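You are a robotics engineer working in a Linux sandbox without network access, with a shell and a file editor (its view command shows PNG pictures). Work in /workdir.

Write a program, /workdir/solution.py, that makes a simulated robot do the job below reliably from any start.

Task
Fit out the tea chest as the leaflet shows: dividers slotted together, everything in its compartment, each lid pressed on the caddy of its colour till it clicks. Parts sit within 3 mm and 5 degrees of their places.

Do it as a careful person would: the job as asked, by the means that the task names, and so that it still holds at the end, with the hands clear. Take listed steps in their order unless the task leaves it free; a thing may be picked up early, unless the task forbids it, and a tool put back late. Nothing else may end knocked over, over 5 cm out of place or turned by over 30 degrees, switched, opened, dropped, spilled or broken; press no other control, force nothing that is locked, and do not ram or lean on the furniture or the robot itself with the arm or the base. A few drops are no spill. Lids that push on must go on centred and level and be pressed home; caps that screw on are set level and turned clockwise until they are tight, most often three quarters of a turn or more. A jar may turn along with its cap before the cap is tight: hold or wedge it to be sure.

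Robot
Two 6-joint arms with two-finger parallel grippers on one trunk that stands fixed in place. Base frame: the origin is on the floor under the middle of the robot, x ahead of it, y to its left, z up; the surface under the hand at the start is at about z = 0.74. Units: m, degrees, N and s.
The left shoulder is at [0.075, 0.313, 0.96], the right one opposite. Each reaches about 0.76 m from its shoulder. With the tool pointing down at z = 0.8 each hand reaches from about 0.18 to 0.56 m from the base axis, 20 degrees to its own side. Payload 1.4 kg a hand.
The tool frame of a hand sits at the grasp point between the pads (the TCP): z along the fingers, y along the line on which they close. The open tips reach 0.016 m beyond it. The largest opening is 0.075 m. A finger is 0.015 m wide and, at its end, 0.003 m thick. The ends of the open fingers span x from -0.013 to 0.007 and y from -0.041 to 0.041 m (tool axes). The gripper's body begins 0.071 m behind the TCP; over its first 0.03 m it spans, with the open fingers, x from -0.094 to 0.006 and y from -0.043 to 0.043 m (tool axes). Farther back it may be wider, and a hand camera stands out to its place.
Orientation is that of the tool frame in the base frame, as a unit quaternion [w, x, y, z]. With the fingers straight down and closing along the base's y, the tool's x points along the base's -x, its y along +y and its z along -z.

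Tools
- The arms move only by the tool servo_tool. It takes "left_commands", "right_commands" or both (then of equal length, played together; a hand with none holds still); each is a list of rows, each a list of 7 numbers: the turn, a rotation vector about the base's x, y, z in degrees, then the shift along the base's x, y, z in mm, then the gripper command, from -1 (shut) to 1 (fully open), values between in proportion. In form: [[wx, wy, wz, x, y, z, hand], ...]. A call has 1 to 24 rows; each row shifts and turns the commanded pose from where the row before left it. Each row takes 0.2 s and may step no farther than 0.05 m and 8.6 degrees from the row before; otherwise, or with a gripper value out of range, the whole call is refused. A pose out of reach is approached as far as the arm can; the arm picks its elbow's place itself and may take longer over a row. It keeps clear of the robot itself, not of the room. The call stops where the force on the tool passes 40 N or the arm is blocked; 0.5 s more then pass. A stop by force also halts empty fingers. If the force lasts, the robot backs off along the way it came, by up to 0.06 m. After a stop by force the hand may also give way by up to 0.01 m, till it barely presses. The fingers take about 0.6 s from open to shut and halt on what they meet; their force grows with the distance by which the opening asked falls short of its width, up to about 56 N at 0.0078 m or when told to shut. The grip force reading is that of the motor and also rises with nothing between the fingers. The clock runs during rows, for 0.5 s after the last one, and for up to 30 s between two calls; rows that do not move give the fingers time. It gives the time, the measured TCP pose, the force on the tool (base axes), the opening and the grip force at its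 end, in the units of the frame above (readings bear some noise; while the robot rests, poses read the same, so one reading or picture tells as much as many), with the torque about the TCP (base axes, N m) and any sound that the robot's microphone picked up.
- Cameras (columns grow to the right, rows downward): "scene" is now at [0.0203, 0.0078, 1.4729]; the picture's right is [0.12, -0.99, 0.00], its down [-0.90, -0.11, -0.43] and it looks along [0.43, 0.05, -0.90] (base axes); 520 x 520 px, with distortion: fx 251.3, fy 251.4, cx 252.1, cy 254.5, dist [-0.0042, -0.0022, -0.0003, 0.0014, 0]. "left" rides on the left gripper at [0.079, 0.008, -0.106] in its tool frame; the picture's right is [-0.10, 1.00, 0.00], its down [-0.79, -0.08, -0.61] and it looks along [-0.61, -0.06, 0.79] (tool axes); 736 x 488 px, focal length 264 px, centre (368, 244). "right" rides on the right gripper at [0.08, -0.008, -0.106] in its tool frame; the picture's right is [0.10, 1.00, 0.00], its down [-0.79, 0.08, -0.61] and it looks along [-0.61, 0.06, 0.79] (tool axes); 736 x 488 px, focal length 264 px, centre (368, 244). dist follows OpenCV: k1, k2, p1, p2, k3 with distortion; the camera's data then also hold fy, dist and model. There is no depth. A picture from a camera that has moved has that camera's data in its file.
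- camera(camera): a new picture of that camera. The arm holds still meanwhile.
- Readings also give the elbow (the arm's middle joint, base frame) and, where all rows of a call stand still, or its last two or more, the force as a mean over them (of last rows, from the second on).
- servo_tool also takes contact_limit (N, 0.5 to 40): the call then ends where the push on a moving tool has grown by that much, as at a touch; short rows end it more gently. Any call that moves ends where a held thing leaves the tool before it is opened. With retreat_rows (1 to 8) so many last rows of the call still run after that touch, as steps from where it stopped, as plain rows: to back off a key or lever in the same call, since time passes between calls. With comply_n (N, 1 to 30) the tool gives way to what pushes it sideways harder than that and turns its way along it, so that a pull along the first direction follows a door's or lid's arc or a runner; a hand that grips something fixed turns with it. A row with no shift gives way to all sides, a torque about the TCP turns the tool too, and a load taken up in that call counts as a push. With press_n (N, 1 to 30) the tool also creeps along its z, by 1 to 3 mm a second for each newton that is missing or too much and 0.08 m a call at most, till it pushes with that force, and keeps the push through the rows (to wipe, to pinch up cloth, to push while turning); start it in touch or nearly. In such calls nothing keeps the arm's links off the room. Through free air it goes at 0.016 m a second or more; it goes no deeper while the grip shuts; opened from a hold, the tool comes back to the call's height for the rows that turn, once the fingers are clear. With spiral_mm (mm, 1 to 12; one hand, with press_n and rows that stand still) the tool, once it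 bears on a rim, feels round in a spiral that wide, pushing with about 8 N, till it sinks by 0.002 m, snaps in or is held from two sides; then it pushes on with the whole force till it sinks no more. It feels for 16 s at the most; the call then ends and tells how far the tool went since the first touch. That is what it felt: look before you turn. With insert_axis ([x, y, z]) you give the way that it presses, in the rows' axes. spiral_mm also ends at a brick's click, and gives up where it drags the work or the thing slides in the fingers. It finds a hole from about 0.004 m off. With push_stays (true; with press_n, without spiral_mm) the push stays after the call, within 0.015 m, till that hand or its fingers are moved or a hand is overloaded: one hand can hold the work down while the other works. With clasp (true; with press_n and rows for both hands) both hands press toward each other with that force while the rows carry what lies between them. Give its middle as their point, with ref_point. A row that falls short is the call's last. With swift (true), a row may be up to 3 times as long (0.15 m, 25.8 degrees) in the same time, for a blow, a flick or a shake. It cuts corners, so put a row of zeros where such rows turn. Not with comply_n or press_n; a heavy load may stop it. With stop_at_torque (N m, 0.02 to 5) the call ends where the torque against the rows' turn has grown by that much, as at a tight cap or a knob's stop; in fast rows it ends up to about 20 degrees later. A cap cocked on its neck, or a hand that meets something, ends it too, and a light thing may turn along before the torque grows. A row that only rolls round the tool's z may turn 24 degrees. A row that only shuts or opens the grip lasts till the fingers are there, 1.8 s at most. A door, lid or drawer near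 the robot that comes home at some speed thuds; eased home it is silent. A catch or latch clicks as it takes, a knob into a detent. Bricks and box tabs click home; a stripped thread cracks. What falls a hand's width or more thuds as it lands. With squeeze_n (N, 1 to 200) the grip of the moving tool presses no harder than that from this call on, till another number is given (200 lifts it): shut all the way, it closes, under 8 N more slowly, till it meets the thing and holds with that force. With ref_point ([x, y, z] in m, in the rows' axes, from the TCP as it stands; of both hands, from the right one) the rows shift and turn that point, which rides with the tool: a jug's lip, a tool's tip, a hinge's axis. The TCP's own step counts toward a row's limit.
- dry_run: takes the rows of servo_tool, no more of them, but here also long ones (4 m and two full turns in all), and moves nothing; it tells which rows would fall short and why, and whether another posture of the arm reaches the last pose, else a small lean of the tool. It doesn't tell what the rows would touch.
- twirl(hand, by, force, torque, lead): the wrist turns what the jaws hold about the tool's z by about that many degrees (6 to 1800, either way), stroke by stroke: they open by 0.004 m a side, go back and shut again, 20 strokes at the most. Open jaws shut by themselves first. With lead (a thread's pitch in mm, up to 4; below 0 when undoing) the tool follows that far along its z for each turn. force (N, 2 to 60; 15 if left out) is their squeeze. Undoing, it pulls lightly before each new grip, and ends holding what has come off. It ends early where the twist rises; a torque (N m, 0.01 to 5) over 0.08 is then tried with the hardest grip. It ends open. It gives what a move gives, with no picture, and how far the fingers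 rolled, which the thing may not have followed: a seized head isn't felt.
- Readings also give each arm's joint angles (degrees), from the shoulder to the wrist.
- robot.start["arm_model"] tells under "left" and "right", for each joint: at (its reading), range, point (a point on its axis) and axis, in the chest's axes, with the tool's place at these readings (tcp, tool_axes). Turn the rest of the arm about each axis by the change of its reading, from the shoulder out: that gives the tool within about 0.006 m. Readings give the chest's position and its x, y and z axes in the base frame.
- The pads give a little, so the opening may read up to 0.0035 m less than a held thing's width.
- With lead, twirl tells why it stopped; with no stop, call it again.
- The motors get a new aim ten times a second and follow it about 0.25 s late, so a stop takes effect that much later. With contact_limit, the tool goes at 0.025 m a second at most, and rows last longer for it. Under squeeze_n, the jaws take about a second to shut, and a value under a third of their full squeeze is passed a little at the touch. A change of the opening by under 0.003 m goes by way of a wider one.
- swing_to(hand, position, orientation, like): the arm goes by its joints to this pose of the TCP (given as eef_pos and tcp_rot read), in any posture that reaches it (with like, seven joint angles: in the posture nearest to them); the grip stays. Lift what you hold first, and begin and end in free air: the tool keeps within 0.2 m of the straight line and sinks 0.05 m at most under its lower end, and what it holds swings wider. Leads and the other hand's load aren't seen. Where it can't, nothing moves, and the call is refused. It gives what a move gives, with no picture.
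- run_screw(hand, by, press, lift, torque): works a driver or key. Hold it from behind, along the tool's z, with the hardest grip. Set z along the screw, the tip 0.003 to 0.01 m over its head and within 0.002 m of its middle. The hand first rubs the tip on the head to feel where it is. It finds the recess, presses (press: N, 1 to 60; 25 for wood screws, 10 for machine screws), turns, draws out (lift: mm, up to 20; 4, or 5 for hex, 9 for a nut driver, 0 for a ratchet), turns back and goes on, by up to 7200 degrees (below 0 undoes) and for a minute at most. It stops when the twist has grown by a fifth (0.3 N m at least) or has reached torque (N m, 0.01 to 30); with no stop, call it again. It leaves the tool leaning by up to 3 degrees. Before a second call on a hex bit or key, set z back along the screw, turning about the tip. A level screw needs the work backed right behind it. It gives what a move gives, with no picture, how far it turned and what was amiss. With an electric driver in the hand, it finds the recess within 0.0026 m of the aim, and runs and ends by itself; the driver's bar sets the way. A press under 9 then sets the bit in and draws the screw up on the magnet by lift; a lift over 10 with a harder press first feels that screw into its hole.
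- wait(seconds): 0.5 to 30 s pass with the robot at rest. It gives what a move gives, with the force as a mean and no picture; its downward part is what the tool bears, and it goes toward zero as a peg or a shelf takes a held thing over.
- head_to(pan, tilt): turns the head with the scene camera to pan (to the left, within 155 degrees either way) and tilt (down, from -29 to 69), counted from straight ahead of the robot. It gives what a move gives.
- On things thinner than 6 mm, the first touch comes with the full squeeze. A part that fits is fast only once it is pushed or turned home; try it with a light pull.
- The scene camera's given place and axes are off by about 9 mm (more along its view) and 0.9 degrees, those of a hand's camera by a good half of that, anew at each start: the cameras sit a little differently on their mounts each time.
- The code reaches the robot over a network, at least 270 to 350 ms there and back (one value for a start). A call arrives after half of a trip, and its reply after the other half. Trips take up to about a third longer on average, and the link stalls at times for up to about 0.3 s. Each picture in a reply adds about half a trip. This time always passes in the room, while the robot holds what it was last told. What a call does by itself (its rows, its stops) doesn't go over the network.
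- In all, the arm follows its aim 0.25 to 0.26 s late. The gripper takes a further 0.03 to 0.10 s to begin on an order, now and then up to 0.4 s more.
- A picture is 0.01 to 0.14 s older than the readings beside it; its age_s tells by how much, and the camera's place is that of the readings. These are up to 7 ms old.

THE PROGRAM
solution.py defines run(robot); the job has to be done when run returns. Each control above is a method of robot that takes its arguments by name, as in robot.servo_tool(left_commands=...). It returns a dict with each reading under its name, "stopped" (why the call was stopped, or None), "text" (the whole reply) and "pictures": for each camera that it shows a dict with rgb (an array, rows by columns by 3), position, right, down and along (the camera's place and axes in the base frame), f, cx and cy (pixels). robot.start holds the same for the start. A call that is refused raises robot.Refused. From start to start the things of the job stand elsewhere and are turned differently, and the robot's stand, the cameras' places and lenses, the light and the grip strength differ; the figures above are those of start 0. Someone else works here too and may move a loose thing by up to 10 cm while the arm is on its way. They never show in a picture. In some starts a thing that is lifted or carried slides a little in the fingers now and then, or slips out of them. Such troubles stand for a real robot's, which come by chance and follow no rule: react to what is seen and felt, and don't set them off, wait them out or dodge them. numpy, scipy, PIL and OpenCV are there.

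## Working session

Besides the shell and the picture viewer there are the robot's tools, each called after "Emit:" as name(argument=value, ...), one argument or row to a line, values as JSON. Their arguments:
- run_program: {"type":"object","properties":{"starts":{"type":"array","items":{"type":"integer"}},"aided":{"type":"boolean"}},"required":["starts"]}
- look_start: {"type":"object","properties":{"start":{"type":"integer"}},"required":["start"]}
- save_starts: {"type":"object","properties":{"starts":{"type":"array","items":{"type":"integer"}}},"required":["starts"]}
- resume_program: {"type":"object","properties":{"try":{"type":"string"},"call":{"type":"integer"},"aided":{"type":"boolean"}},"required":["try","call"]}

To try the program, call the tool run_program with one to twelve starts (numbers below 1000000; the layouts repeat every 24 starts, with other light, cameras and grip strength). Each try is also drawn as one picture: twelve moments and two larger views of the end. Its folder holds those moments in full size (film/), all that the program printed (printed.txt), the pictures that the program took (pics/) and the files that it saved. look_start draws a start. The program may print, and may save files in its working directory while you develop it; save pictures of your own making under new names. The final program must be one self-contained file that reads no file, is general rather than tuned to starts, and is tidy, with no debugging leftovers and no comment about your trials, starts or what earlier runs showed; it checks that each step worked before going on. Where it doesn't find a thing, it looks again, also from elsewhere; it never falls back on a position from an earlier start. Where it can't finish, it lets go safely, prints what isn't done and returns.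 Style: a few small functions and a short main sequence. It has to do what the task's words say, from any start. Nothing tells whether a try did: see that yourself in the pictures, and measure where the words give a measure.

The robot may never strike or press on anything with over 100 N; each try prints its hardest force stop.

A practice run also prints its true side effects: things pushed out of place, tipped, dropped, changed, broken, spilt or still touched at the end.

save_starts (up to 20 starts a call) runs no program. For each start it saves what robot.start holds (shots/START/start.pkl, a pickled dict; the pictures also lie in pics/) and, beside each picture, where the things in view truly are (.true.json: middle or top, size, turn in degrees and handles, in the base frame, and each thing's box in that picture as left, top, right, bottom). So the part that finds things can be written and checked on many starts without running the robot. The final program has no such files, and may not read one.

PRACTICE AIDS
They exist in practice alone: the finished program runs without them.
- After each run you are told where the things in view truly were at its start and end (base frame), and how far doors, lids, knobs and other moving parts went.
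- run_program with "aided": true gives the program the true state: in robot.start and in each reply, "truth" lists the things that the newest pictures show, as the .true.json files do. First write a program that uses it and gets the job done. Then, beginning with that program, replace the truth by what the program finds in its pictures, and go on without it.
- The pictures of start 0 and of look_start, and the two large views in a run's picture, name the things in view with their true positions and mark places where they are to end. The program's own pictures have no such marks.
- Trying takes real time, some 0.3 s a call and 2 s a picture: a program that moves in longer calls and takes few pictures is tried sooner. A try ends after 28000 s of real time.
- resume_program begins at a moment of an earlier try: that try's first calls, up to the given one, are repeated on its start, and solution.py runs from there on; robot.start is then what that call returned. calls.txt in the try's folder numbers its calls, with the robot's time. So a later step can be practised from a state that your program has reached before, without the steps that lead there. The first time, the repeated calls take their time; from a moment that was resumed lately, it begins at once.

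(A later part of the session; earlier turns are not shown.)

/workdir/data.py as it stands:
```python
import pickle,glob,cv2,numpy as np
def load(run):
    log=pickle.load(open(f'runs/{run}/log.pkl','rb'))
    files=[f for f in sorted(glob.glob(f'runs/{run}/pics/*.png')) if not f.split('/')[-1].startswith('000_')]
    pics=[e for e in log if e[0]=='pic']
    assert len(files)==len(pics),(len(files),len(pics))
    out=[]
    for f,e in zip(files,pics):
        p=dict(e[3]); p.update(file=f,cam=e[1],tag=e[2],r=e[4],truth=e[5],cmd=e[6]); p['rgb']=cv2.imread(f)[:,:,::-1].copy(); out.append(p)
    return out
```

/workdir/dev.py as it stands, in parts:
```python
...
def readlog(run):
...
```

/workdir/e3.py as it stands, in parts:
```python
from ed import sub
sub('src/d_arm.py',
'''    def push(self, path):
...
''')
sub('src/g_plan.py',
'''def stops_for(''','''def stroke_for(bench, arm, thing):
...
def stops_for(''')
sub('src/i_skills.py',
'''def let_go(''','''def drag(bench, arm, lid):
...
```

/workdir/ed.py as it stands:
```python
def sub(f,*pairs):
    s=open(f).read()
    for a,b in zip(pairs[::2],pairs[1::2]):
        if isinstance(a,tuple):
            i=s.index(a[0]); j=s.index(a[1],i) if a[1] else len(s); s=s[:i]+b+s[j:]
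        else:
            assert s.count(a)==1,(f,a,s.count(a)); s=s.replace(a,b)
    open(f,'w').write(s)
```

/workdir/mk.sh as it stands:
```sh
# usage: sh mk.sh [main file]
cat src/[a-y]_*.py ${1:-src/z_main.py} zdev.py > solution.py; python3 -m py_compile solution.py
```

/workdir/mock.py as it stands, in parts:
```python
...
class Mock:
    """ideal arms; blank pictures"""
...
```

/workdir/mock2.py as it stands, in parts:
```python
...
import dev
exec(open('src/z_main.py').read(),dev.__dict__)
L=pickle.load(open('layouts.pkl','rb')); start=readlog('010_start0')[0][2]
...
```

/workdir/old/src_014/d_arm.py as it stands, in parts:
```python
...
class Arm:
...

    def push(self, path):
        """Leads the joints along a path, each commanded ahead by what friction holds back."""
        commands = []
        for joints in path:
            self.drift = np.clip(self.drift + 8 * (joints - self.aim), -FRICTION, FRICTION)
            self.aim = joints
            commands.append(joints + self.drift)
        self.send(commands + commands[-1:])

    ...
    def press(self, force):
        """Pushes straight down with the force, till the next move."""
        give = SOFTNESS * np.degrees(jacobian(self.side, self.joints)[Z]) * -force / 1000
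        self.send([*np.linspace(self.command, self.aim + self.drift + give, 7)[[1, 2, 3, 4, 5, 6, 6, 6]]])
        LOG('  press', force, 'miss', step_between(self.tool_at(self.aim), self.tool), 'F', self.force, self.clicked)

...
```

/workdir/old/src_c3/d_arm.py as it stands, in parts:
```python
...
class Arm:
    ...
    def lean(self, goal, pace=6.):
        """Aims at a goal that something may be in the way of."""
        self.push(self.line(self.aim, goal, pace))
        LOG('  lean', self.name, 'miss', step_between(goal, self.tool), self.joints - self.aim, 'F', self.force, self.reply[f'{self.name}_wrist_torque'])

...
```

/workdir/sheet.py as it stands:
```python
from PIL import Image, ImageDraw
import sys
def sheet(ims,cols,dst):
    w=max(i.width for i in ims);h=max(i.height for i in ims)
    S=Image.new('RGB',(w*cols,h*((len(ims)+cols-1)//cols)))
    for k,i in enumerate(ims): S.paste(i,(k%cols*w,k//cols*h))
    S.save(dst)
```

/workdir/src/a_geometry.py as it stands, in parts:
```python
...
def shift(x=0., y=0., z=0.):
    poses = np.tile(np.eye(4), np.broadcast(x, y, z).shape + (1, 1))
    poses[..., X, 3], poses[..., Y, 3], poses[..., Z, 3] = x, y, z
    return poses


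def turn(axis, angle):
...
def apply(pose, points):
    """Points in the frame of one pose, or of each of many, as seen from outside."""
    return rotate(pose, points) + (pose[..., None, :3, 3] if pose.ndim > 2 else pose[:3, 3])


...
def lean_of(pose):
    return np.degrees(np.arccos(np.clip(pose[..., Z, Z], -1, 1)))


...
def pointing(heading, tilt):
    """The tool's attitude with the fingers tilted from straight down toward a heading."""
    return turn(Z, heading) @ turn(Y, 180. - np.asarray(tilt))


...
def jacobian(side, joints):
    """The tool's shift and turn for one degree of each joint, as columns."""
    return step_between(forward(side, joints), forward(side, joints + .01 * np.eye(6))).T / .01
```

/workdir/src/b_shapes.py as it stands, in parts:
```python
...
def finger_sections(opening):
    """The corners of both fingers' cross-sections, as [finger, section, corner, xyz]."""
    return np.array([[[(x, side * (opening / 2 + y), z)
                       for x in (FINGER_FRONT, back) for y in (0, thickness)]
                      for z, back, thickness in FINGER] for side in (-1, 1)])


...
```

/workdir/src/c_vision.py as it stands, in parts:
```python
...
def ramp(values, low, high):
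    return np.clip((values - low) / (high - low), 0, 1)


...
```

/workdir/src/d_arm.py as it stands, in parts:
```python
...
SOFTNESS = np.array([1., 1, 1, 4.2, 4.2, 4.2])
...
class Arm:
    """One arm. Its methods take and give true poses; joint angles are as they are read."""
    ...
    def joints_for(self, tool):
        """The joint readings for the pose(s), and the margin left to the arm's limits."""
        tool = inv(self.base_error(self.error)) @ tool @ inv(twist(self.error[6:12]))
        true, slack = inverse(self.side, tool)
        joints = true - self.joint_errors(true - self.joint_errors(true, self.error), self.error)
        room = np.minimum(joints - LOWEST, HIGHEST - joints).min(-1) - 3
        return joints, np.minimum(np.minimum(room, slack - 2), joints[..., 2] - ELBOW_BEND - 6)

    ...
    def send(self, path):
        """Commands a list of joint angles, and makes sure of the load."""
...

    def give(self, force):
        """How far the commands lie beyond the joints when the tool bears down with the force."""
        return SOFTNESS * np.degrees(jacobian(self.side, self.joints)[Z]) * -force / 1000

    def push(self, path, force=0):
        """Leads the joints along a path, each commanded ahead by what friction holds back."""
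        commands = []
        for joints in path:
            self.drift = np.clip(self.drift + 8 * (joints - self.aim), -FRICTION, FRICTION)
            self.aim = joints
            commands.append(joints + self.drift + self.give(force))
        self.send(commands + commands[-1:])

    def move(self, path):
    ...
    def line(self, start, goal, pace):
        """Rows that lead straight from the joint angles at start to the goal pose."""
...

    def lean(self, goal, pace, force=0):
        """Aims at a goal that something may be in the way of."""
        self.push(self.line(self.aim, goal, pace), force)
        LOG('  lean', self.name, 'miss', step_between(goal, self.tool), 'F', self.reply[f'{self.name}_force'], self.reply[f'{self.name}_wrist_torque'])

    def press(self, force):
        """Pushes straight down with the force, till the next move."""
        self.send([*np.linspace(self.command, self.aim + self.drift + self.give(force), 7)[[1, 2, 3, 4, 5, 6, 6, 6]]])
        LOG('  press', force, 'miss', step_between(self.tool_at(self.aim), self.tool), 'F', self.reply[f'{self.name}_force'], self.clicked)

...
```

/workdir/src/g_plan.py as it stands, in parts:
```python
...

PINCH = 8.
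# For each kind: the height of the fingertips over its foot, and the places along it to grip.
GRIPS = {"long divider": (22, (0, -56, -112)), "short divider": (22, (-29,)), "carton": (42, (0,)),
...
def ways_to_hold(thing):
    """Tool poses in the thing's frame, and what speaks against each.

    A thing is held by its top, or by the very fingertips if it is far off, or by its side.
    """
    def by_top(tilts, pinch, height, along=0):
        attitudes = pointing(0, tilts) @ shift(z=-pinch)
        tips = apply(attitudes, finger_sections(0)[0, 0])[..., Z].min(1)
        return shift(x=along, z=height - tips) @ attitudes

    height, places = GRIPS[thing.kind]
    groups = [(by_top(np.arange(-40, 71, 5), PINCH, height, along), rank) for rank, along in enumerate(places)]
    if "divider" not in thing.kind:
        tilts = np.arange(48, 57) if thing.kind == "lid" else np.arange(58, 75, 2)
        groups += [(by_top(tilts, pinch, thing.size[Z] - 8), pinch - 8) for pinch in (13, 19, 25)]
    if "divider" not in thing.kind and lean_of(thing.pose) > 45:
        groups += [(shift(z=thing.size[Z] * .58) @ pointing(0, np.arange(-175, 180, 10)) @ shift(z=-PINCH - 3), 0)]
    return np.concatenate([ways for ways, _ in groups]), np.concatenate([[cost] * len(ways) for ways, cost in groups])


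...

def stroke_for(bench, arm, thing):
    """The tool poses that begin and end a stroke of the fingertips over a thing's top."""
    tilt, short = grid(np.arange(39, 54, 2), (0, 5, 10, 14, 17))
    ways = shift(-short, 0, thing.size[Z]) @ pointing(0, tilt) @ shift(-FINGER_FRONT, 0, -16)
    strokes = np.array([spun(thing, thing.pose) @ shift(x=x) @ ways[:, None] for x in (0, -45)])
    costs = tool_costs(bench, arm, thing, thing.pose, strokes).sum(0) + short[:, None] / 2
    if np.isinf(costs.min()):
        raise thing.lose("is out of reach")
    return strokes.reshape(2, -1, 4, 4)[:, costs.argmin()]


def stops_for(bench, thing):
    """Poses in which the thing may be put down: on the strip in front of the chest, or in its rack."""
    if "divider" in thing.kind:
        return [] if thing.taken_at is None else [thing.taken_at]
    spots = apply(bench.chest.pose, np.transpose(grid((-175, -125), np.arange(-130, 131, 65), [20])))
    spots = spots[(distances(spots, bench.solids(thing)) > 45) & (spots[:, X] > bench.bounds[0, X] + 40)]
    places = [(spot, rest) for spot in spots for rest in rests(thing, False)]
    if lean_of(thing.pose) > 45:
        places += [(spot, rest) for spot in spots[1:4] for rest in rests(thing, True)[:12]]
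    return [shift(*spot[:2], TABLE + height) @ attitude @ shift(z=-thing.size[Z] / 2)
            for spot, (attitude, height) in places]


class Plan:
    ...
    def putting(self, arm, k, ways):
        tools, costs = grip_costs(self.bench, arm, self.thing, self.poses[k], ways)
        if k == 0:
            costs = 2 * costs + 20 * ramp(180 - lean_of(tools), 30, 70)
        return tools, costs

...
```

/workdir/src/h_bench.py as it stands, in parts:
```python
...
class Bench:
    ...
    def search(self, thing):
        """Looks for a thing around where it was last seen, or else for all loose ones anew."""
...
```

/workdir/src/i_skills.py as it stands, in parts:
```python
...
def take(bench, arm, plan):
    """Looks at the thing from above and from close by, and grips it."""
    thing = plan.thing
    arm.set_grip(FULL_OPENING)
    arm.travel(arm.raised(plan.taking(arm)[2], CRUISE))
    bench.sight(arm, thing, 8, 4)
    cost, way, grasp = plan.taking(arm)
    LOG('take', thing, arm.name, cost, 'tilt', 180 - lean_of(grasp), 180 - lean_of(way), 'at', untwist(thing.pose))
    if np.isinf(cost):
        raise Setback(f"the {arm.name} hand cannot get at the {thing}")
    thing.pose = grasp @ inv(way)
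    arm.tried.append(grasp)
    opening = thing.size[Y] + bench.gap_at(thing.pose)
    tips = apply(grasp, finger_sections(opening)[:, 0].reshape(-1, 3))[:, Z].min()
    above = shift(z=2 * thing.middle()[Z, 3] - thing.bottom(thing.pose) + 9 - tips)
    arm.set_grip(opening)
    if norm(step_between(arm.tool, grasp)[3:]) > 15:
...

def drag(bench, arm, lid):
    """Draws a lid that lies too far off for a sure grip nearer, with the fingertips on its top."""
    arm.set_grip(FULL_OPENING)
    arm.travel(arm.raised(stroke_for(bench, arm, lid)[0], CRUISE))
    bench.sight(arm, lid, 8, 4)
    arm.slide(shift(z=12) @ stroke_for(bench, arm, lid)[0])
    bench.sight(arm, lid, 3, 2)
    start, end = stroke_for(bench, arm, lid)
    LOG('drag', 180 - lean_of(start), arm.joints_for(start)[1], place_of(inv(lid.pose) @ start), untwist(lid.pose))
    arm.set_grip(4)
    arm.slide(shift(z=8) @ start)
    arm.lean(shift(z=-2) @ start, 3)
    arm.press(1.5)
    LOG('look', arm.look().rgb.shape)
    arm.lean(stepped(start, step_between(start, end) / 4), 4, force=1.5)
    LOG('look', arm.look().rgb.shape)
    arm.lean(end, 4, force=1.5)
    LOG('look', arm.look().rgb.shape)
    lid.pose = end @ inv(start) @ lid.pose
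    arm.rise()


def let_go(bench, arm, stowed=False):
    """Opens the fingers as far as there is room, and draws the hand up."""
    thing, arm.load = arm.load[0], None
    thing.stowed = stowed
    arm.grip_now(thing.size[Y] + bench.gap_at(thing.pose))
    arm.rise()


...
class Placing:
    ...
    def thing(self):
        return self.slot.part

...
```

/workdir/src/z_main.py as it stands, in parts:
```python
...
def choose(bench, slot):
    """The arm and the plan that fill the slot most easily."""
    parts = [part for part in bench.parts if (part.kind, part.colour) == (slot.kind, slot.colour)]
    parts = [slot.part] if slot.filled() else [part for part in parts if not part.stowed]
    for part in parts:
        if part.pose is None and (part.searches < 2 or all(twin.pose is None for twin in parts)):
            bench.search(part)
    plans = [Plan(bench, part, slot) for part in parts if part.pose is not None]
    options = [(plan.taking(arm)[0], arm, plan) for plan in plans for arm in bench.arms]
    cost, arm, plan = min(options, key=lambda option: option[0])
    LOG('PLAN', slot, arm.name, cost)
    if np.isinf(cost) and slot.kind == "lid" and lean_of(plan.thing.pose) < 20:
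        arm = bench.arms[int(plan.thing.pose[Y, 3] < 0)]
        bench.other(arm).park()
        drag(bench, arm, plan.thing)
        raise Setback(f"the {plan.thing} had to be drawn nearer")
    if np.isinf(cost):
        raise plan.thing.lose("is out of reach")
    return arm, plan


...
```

View /workdir/v/a.png

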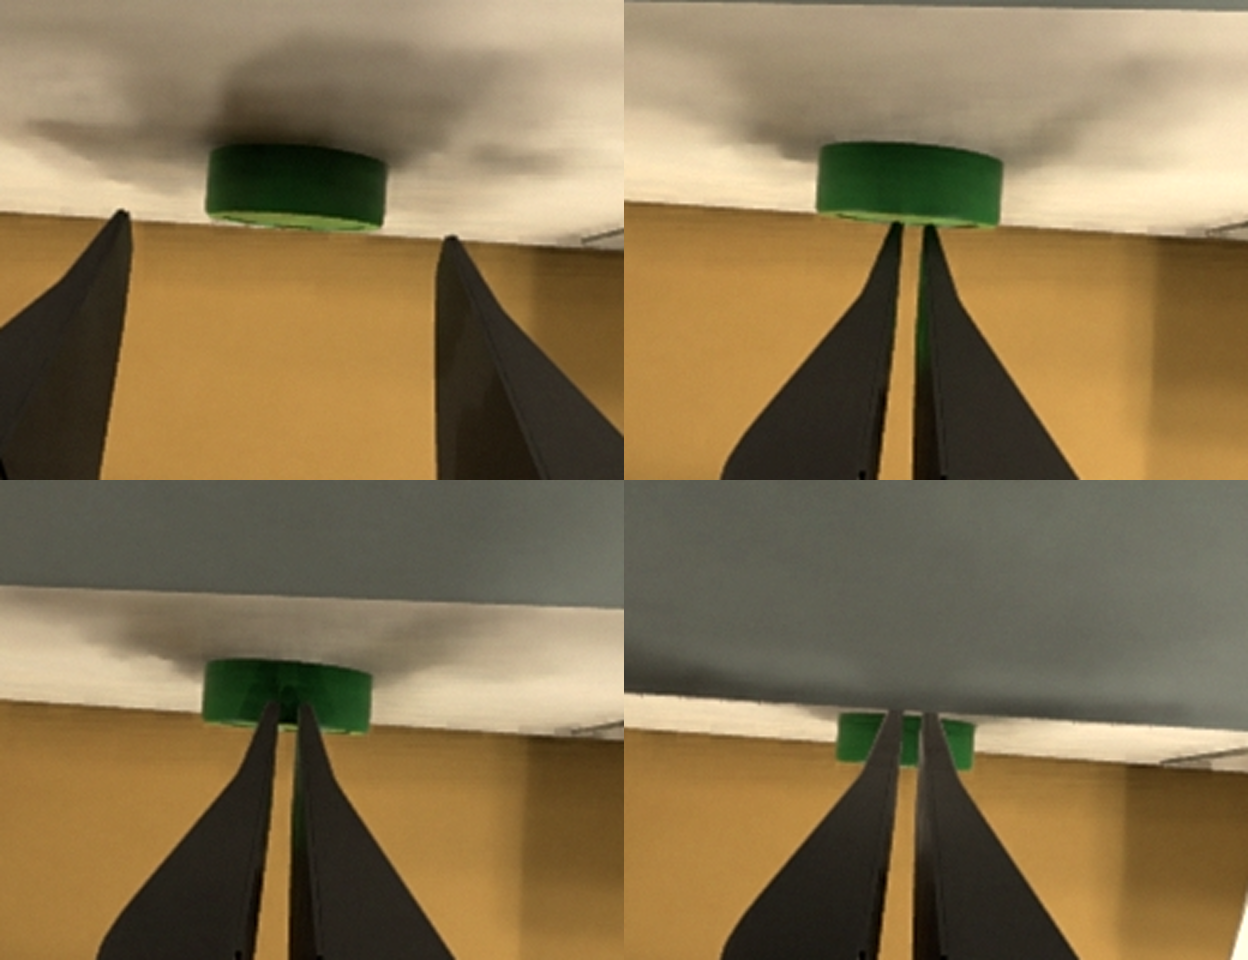

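```bash
cd /workdir && cat > tf.py <<'EOF'
from mock import *
import dev
num=lambda s:np.array(re.findall(r'-?\d+\.?\d*(?:e-?\d+)?',s),float)
for run in ['014_start52','016_start52','016_start76','014_start47','016_start47','016_start71','013_start28']:
    txt=open(f'runs/{run}/out.txt').read()
    e=num(re.search(r'error right \[([^\]]*)\]',txt)[1])
    m=re.search(r'drag [^\[]*\[[^\]]*\] \[([^\]]*)\]',txt) or re.search(r'take green lid right.* at \[([^\]]*)\]',txt)
    if not m: print(run,'no'); continue
    p=num(m[1]); a=Arm(Mock(readlog(run)[0][2]),'right',-1); a.error=e
    out=[]
    for tilt,h in ((53,4.5),(54.5,8),(56,12)):
      for pinch in (13,19,22,25,31):
        att=pointing(0,tilt)@shift(z=-pinch); tips=apply(att,finger_sections(0)[0,0])[...,Z].min()
        tools=shift(*p[:3])@turn(Z,np.arange(-30,20,2.))@shift(z=h-tips)@att
        j,mg=a.joints_for(tools); out.append('%.1f'%(mg.max()+2))
      out.append('|')
    print(run,p[:3],*out)
EOF
timeout 200 python3 tf.py; grep -A12 "PLAN green lid" runs/014_start47/out.txt | cut -c1-200 | head -30;  grep -A12 "PLAN green lid" runs/014_start52/out.txt | cut -c1-200 | head -12
```

```text
014_start52 [ 772.5  -397.27  737.79] -11.5 -6.7 -4.3 -4.0 2.9 | -6.7 -4.0 0.7 3.1 8.0 | -4.0 3.0 5.5 8.0 12.9 |
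016_start52 [ 772.69 -396.62  738.09] -11.7 -6.9 -4.6 -3.9 2.6 | -6.9 -3.9 0.4 2.8 7.7 | -3.9 2.7 5.2 7.7 12.7 |
016_start76 [ 771.81 -395.76  737.48] -10.2 -5.4 -4.0 -4.0 4.2 | -5.4 -4.0 1.9 4.4 9.2 | -4.0 4.2 6.7 9.2 14.2 |
014_start47 [ 766.66 -398.55  736.99] -4.9 -4.1 2.3 4.7 9.5 | -4.1 4.8 7.2 9.6 14.5 | 4.6 9.5 12.0 14.5 19.5 |
016_start47 [ 767.43 -396.68  737.03] -5.4 -4.0 1.8 4.1 8.9 | -4.0 4.2 6.7 9.1 14.0 | 4.1 9.0 11.5 14.0 19.0 |
016_start71 [ 768.06 -396.11  736.35] -6.9 -3.7 0.3 2.7 7.5 | -3.7 2.8 5.3 7.7 12.6 | 2.6 7.6 10.1 12.6 17.5 |
013_start28 no
[344 p113 t585] PLAN green lid at y = 112 mm right 54.15
[345 p113 t590]   move right 12 miss [ 1.93 -1.44  1.69  0.   -0.49  0.  ] F [0.6 0.1 1.4]
[346 p114 t590]   sight green lid [-4.06 -1.41 -0.01  0.04  0.32  0.13] q 0.93 0.97 shown 1.00 [0.51 0.36 0.41 0.33 0.24 1.9 ]
[346 p114 t590] take green lid right 47.01 tilt 54.52 55.00 at [ 766.66 -398.55  736.99    0.06    0.49   11.8 ]
[347 p114 t593]   move right 7 miss [-0.84  0.92  0.56 -0.01  0.19  0.04] F [-17.1   1.9   3. ]
[348 p115 t593]   sight green lid [ 1.44  2.37  0.69  0.01  0.05 -0.17] q 0.98 0.34 shown 0.88 [0.61 0.33 0.33 0.22 0.2  3.88]
[349 p115 t594]     nudge [ 0.5  -0.28 -1.73 -0.    0.2  -0.07]
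[350 p115 t596]   move right 2 miss [-0.88  0.01 -2.11  0.06  0.34  0.09] F [ 2.  -0.2  1.2]
[351 p115 t598] gripped green lid 45.60 [ 0.55 -0.08 -0.45 -0.02 -0.37  0.11]
[351 p115 t598] destination True [546.21  51.88 798.31   0.12  -0.12  -8.26] tilt 55.48 margin 42.01
[352 p115 t603]   move right 23 miss [-2.22 -0.42 -2.   -0.15 -0.03 -0.25] F [-3.7 -4.1 -0.3]
[353 p116 t603]   chest right [-1.75 -1.12 -0.81 -0.13 -0.06 -0.38] q 0.93 shown 0.31 [0.34 0.32 0.32 0.11 0.13 0.12]
[353 p116 t603]   load green lid [-3.48 -0.18  3.17 -0.35 -0.25  0.53] q 0.88 0.24 shown 0.82 [0.52 0.37 0.75 0.52 0.8  0.41]
[395 p125 t718] PLAN green lid at y = 112 mm right 71.40
[396 p125 t722]   move right 11 miss [ 0.29 -1.17 -0.84 -0.19  0.29 -0.11] F [-2.2  0.5  0.5]
[397 p126 t722]   sight green lid [-4.13  0.95  1.27 -0.29  0.51 -1.28] q 0.89 0.88 shown 1.00 [0.53 0.35 0.43 0.61 0.3  2.23]
[397 p126 t722] take green lid right 59.63 tilt 54.42 55.00 at [ 772.5  -397.27  737.79   -0.34    0.69    6.75]
[398 p126 t725]   move right 7 miss [ 1.33  2.24  2.51 -0.1  -0.61  0.12] F [-1.9 -0.4  1.5]
[399 p127 t725]   sight green lid [ 0.5   1.83  0.47  0.38 -0.09 -0.16] q 0.97 0.24 shown 0.92 [0.58 0.33 0.34 0.23 0.21 3.8 ]
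[400 p127 t728]   move right 3 miss [-1.68 -0.39  0.1   0.18  0.02 -0.18] F [-6.  -0.1  1.3]
[401 p127 t729]     nudge [-0.08 -0.38  0.37  0.17 -0.13 -0.19]
[402 p127 t730] gripped green lid 0.30 [ 1.01 -0.88 -0.36  0.16 -0.23 -0.18]
[403 p127 t732] SETBACK the green lid was missed
[404 p127 t735]   move right 10 miss [-0.48  1.23 -6.39  0.1   0.63  0.16] F [ 0.7 -0.8 -1.3]
[405 p127 t740]   move right 20 miss [-1.42 -1.32  3.11  0.04 -0.59  0.03] F [2.2 0.2 1.2]
```

```bash
cd /workdir && cat > e4.py <<'EOF'
from ed import sub
sub('src/d_arm.py',
('''    def give(self, force):''','''        """Leads the joints along a path'''),'''    def push(self, path):
''',
' + self.give(force))\n        self.send(commands',')\n        self.send(commands',
'def lean(self, goal, pace, force=0):','def lean(self, goal, pace):',
'self.push(self.line(self.aim, goal, pace), force)','self.push(self.line(self.aim, goal, pace))',
'''        self.send([*np.linspace(self.command, self.aim + self.drift + self.give(force), 7)''',
'''        give = SOFTNESS * np.degrees(jacobian(self.side, self.joints)[Z]) * -force / 1000
        self.send([*np.linspace(self.command, self.aim + self.drift + give, 7)''')
sub('src/g_plan.py',('def stroke_for(','def stops_for('),'',
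'''        groups += [(by_top(tilts, pinch, thing.size[Z] - 8), pinch - 8) for pinch in (13, 19, 25)]''',
'''        groups += [(by_top(tilts, pinch, thing.size[Z] - 8), cost) for pinch, cost in SHALLOW_PINCHES.items()]''',
'''PINCH = 8.
''','''# How far beyond the TCP the middle of a thing is held, and what speaks against holding it farther out.
PINCH, SHALLOW_PINCHES = 8., {13: 5, 19: 11, 22: 14, 25: 18, 27: 25}
''',
'20 * ramp(180 - lean_of(tools), 30, 70)','np.interp(180 - lean_of(tools), (30, 45, 55), (0, 7.5, 40))')
sub('src/i_skills.py',('def drag(','def let_go('),'')
sub('src/z_main.py',('''    if np.isinf(cost) and slot.kind''','''    if np.isinf(cost):'''),'')
EOF
python3 e4.py && sh mk.sh && diff old/src_014/d_arm.py src/d_arm.py | head -120; (timeout 560 python3 mock2.py 4 23 2 8 > /tmp/m1.txt 2>&1 &) ; timeout 560 python3 mock2.py 15 19 0 10 > /tmp/m2.txt 2>&1; sleep 20; cat /tmp/m1.txt /tmp/m2.txt
```

```text
8c8
< FRICTION = np.array([.15, .38, .3, .3, .24, .19])
---
> FRICTION = np.array([.24, .38, .3, .3, .24, .19])
9a10,11
> # By how many degrees the base joint trails its motor, whose angle is what is read.
> PLAY = .09
21a24,30
> def tool_reading(reply, name):
>     w, x, y, z = reply[f"{name}_tcp_rot"]
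>     pose = shift(*np.multiply(reply[f"{name}_eef_pos"], 1000))
>     pose[:3, :3] = Rotation.from_quat([x, y, z, w]).as_matrix()
>     return pose
> 
> 
35c44
<         self.tried = []
---
>         self.joints, self.tried = inverse(side, tool_reading(robot.start, name))[0], []
42,45d50
<         w, x, y, z = reply[f"{self.name}_tcp_rot"]
<         pose = shift(*np.multiply(reply[f"{self.name}_eef_pos"], 1000))
<         pose[:3, :3] = Rotation.from_quat([x, y, z, w]).as_matrix()
<         self.joints = inverse(self.side, pose)[0]
47d51
<         self.force = np.array(reply[f"{self.name}_force"])
48a53,59
>         self.follow(tool_reading(reply, self.name))
> 
>     def follow(self, reading):
>         """Takes the joint angles, and the place of the load, from a tool pose as it is read."""
>         joints = inverse(self.side, reading)[0]
>         self.lag = np.clip(joints[0] - self.joints[0], -PLAY, PLAY)
>         self.joints = joints - [self.lag, 0, 0, 0, 0, 0]
142c153
<         LOG('  move', self.name, len(path), 'miss', -miss, 'F', self.force)
---
>         LOG('  move', self.name, len(path), 'miss', -miss, 'F', self.reply[f'{self.name}_force'])
202a214
>             nudge[0] += .8 * (np.clip(5 * nudge[0], -PLAY, PLAY) - self.lag)
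213,219c225,228
<     def lean(self, *goals, pace=6.):
<         """Aims at goals, one after the other, that something may be in the way of."""
<         path = [self.aim]
<         for goal in goals:
<             path += self.line(path[-1], goal, pace)
<         self.push(path[1:])
<         LOG('  lean', self.name, len(path) - 1, 'miss', step_between(goals[-1], self.tool), 'F', self.force, self.reply[f'{self.name}_wrist_torque'])
---
>     def lean(self, goal, pace):
>         """Aims at a goal that something may be in the way of."""
>         self.push(self.line(self.aim, goal, pace))
>         LOG('  lean', self.name, 'miss', step_between(goal, self.tool), 'F', self.reply[f'{self.name}_force'], self.reply[f'{self.name}_wrist_torque'])
225c234
<         LOG('  press', force, 'miss', step_between(self.tool_at(self.aim), self.tool), 'F', self.force, self.clicked)
---
>         LOG('  press', force, 'miss', step_between(self.tool_at(self.aim), self.tool), 'F', self.reply[f'{self.name}_force'], self.clicked)
245,247c254
<         self.joints = inverse(self.side, camera_pose(picture) @ inv(self.given_mount))[0]
<         if self.load:
<             self.load[0].pose = self.tool @ self.load[1]
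---
>         self.follow(camera_pose(picture) @ inv(self.given_mount))
4 [514. -67.] wolo:l29(51@-60)>29(27) wosh:r39(13)>39(53) wosh:l34(23)>34(28) wosh:l24(35)>24(37) wosh:l14(47)>14(36) grca:r39(21)>39(53),l24(46)>24(43) yeca:r24(62)>24(29) reca:r24(29)>24(47) blca:r19(29)>19(43) puca:r19(28)>19(45) grcl:r54(1)>54(35),l24(44)>24(41) pica:l29(67)>29(29) amja:l29(32)>29(67),r14(58)>14(46) whja:l4(36)>4(45),r19(57)>19(51) whja:l24(35)>24(51) amja:l49(28)>49(52),l19(44)>19(48) calls 238 pics 127 rows 1763 cpu 81
23 [514. -67.] wolo:l29(51@-60)>29(27) wosh:r39(13)>39(53) wosh:l34(23)>34(28) wosh:l24(35)>24(37) wosh:l14(47)>14(36) grca:r29(50)>29(21) yeca:r24(62)>24(29) reca:r24(26)>24(47) blca:r14(46)>14(30) puca:r29(22)>29(63) grcl:r53(6)>53(38),l24(44)>24(41) pica:l29(18)>29(29) amja:l29(37)>29(67),r14(58)>14(46) whja:l9(37)>9(53),r19(57)>19(51) whja:l19(56)>19(40) amja:l49(20)>49(52),l19(44)>19(48) calls 228 pics 125 rows 1679 cpu 78
2 [ 514. -117.] wolo:r24(30@-59)>24(37) wosh:r24(24)>24(66) wosh:r39(13)>39(54) wosh:l29(28)>29(17) wosh:l24(36)>24(41) grca:r71(3)>71(29),l29(59)>29(41) yeca:r19(59)>19(30) reca:r39(29)>39(43),r19(53)>19(43) blca:r19(27)>19(45) puca:r49(31)>49(33),r19(56)>19(46) grcl:r29(25)>29(43) pica:l9(32)>9(41),r9(52)>9(35) amja:l4(31)>4(40),r14(54)>14(47) whja:l4(44)>4(40),r19(62)>19(52) whja:l24(38)>24(32) amja:l44(29)>44(42),l19(54)>19(42) calls 259 pics 131 rows 1989 cpu 74
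8 [ 514. -117.] wolo:r24(30@-59)>24(37) wosh:r24(24)>24(66) wosh:r39(13)>39(54) wosh:l29(28)>29(17) wosh:l24(36)>24(41) grca:r24(61)>24(26) yeca:r71(3)>71(29),r19(58)>19(30) reca:r19(48)>19(43) blca:r44(22)>44(38),r14(50)>14(34) puca:r29(18)>29(62) grcl:r39(24)>39(62) yecl:r24(59)>24(45) recl:r19(58)>19(38) blcl:r14(42)>14(32) pica:l44(18)>44(60),r9(56)>9(35) amja:r19(34)>19(54) whja:l4(35)>4(40),r9(45)>9(35) whja:l29(52)>29(48) amja:r34(14)>34(71) calls 266 pics 146 rows 1965 cpu 67
15 [ 514. -117.] wolo:r24(30@-59)>24(37) wosh:r24(24)>24(66) wosh:r39(13)>39(54) wosh:l29(28)>29(17) wosh:l24(36)>24(41) grca:r24(36)>24(26) yeca:r24(37)>24(46) reca:r34(29)>34(73) blca:r14(35)>14(34) puca:r71(7)>71(29),r19(58)>19(46) grcl:r29(58)>29(43) yecl:r24(21)>24(45) pica:l4(40)>4(41),r9(45)>9(35) amja:l4(40)>4(40),r14(54)>14(47) whja:l0(41)>0(32),r19(62)>19(52) whja:l24(36)>14(50),r54(34)>35(26) amja:l49(36)>49(37),l19(54)>19(42) calls 261 pics 136 rows 2030 cpu 91
19 [ 564. -117.] wolo:r24(33@-115)>24(22) wosh:r34(24)>34(67) wosh:r44(4)>44(61) wosh:l39(30)>39(15) wosh:l29(42)>29(21) grca:r34(57)>34(27) yeca:r64(24)>64(28),r29(64)>29(27) reca:r69(13)>69(31),r29(70)>29(43) blca:r29(41)>29(49) puca:r24(42)>24(42) grcl:r34(70)>34(23) yecl:r29(41)>29(25) recl:r29(23)>29(41) blcl:r49(4)>49(52),r24(58)>24(35) pica:l14(29)>14(43),r14(55)>14(34) amja:l34(24)>34(69),r14(59)>14(38) whja:l9(31)>9(43),r9(39)>9(24) whja:l54(30)>54(55),r29(43)>29(56) amja:l49(20)>49(63),l29(46)>29(44) calls 306 pics 154 rows 2309 cpu 92
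0 [514.  33.] wolo:l24(64@-3)>24(35) wosh:l24(34)>24(29) wosh:l14(46)>14(30) wosh:l9(54)>9(33) wosh:l9(56)>9(39) grca:r24(31)>24(57),l19(58)>19(44) yeca:r4(33)>4(43),l19(47)>19(41) reca:r29(44)>29(27) blca:r64(18)>64(36),r24(47)>24(34) puca:r19(53)>19(37) grcl:r0(51)>0(41),l14(59)>14(32) pica:l14(42)>14(34) amja:l29(39)>29(41) whja:l19(61)>19(33) whja:l44(31)>44(41),l19(54)>19(49) amja:l54(23)>54(53),l19(42)>19(54) calls 250 pics 129 rows 1822 cpu 65
10 [514.  33.] wolo:l24(64@-3)>24(35) wosh:l24(34)>24(29) wosh:l14(46)>14(30) wosh:l9(54)>9(33) wosh:l9(56)>9(39) grca:r64(19)>64(32),l19(58)>19(44) yeca:r9(35)>9(51),l19(47)>19(41) reca:r29(66)>29(27) blca:r24(41)>24(34) puca:r34(23)>34(67) grcl:r0(45)>0(41),l14(59)>14(32) pica:l64(28)>64(28),l14(43)>14(34) amja:l29(53)>29(41) whja:l34(56)>34(65) whja:l44(31)>44(41),l19(54)>19(49) amja:l39(35)>39(47),l19(50)>19(54) calls 249 pics 129 rows 1828 cpu 64
```

```bash
cd /workdir && sh mk.sh
```

```text
(no output)
```

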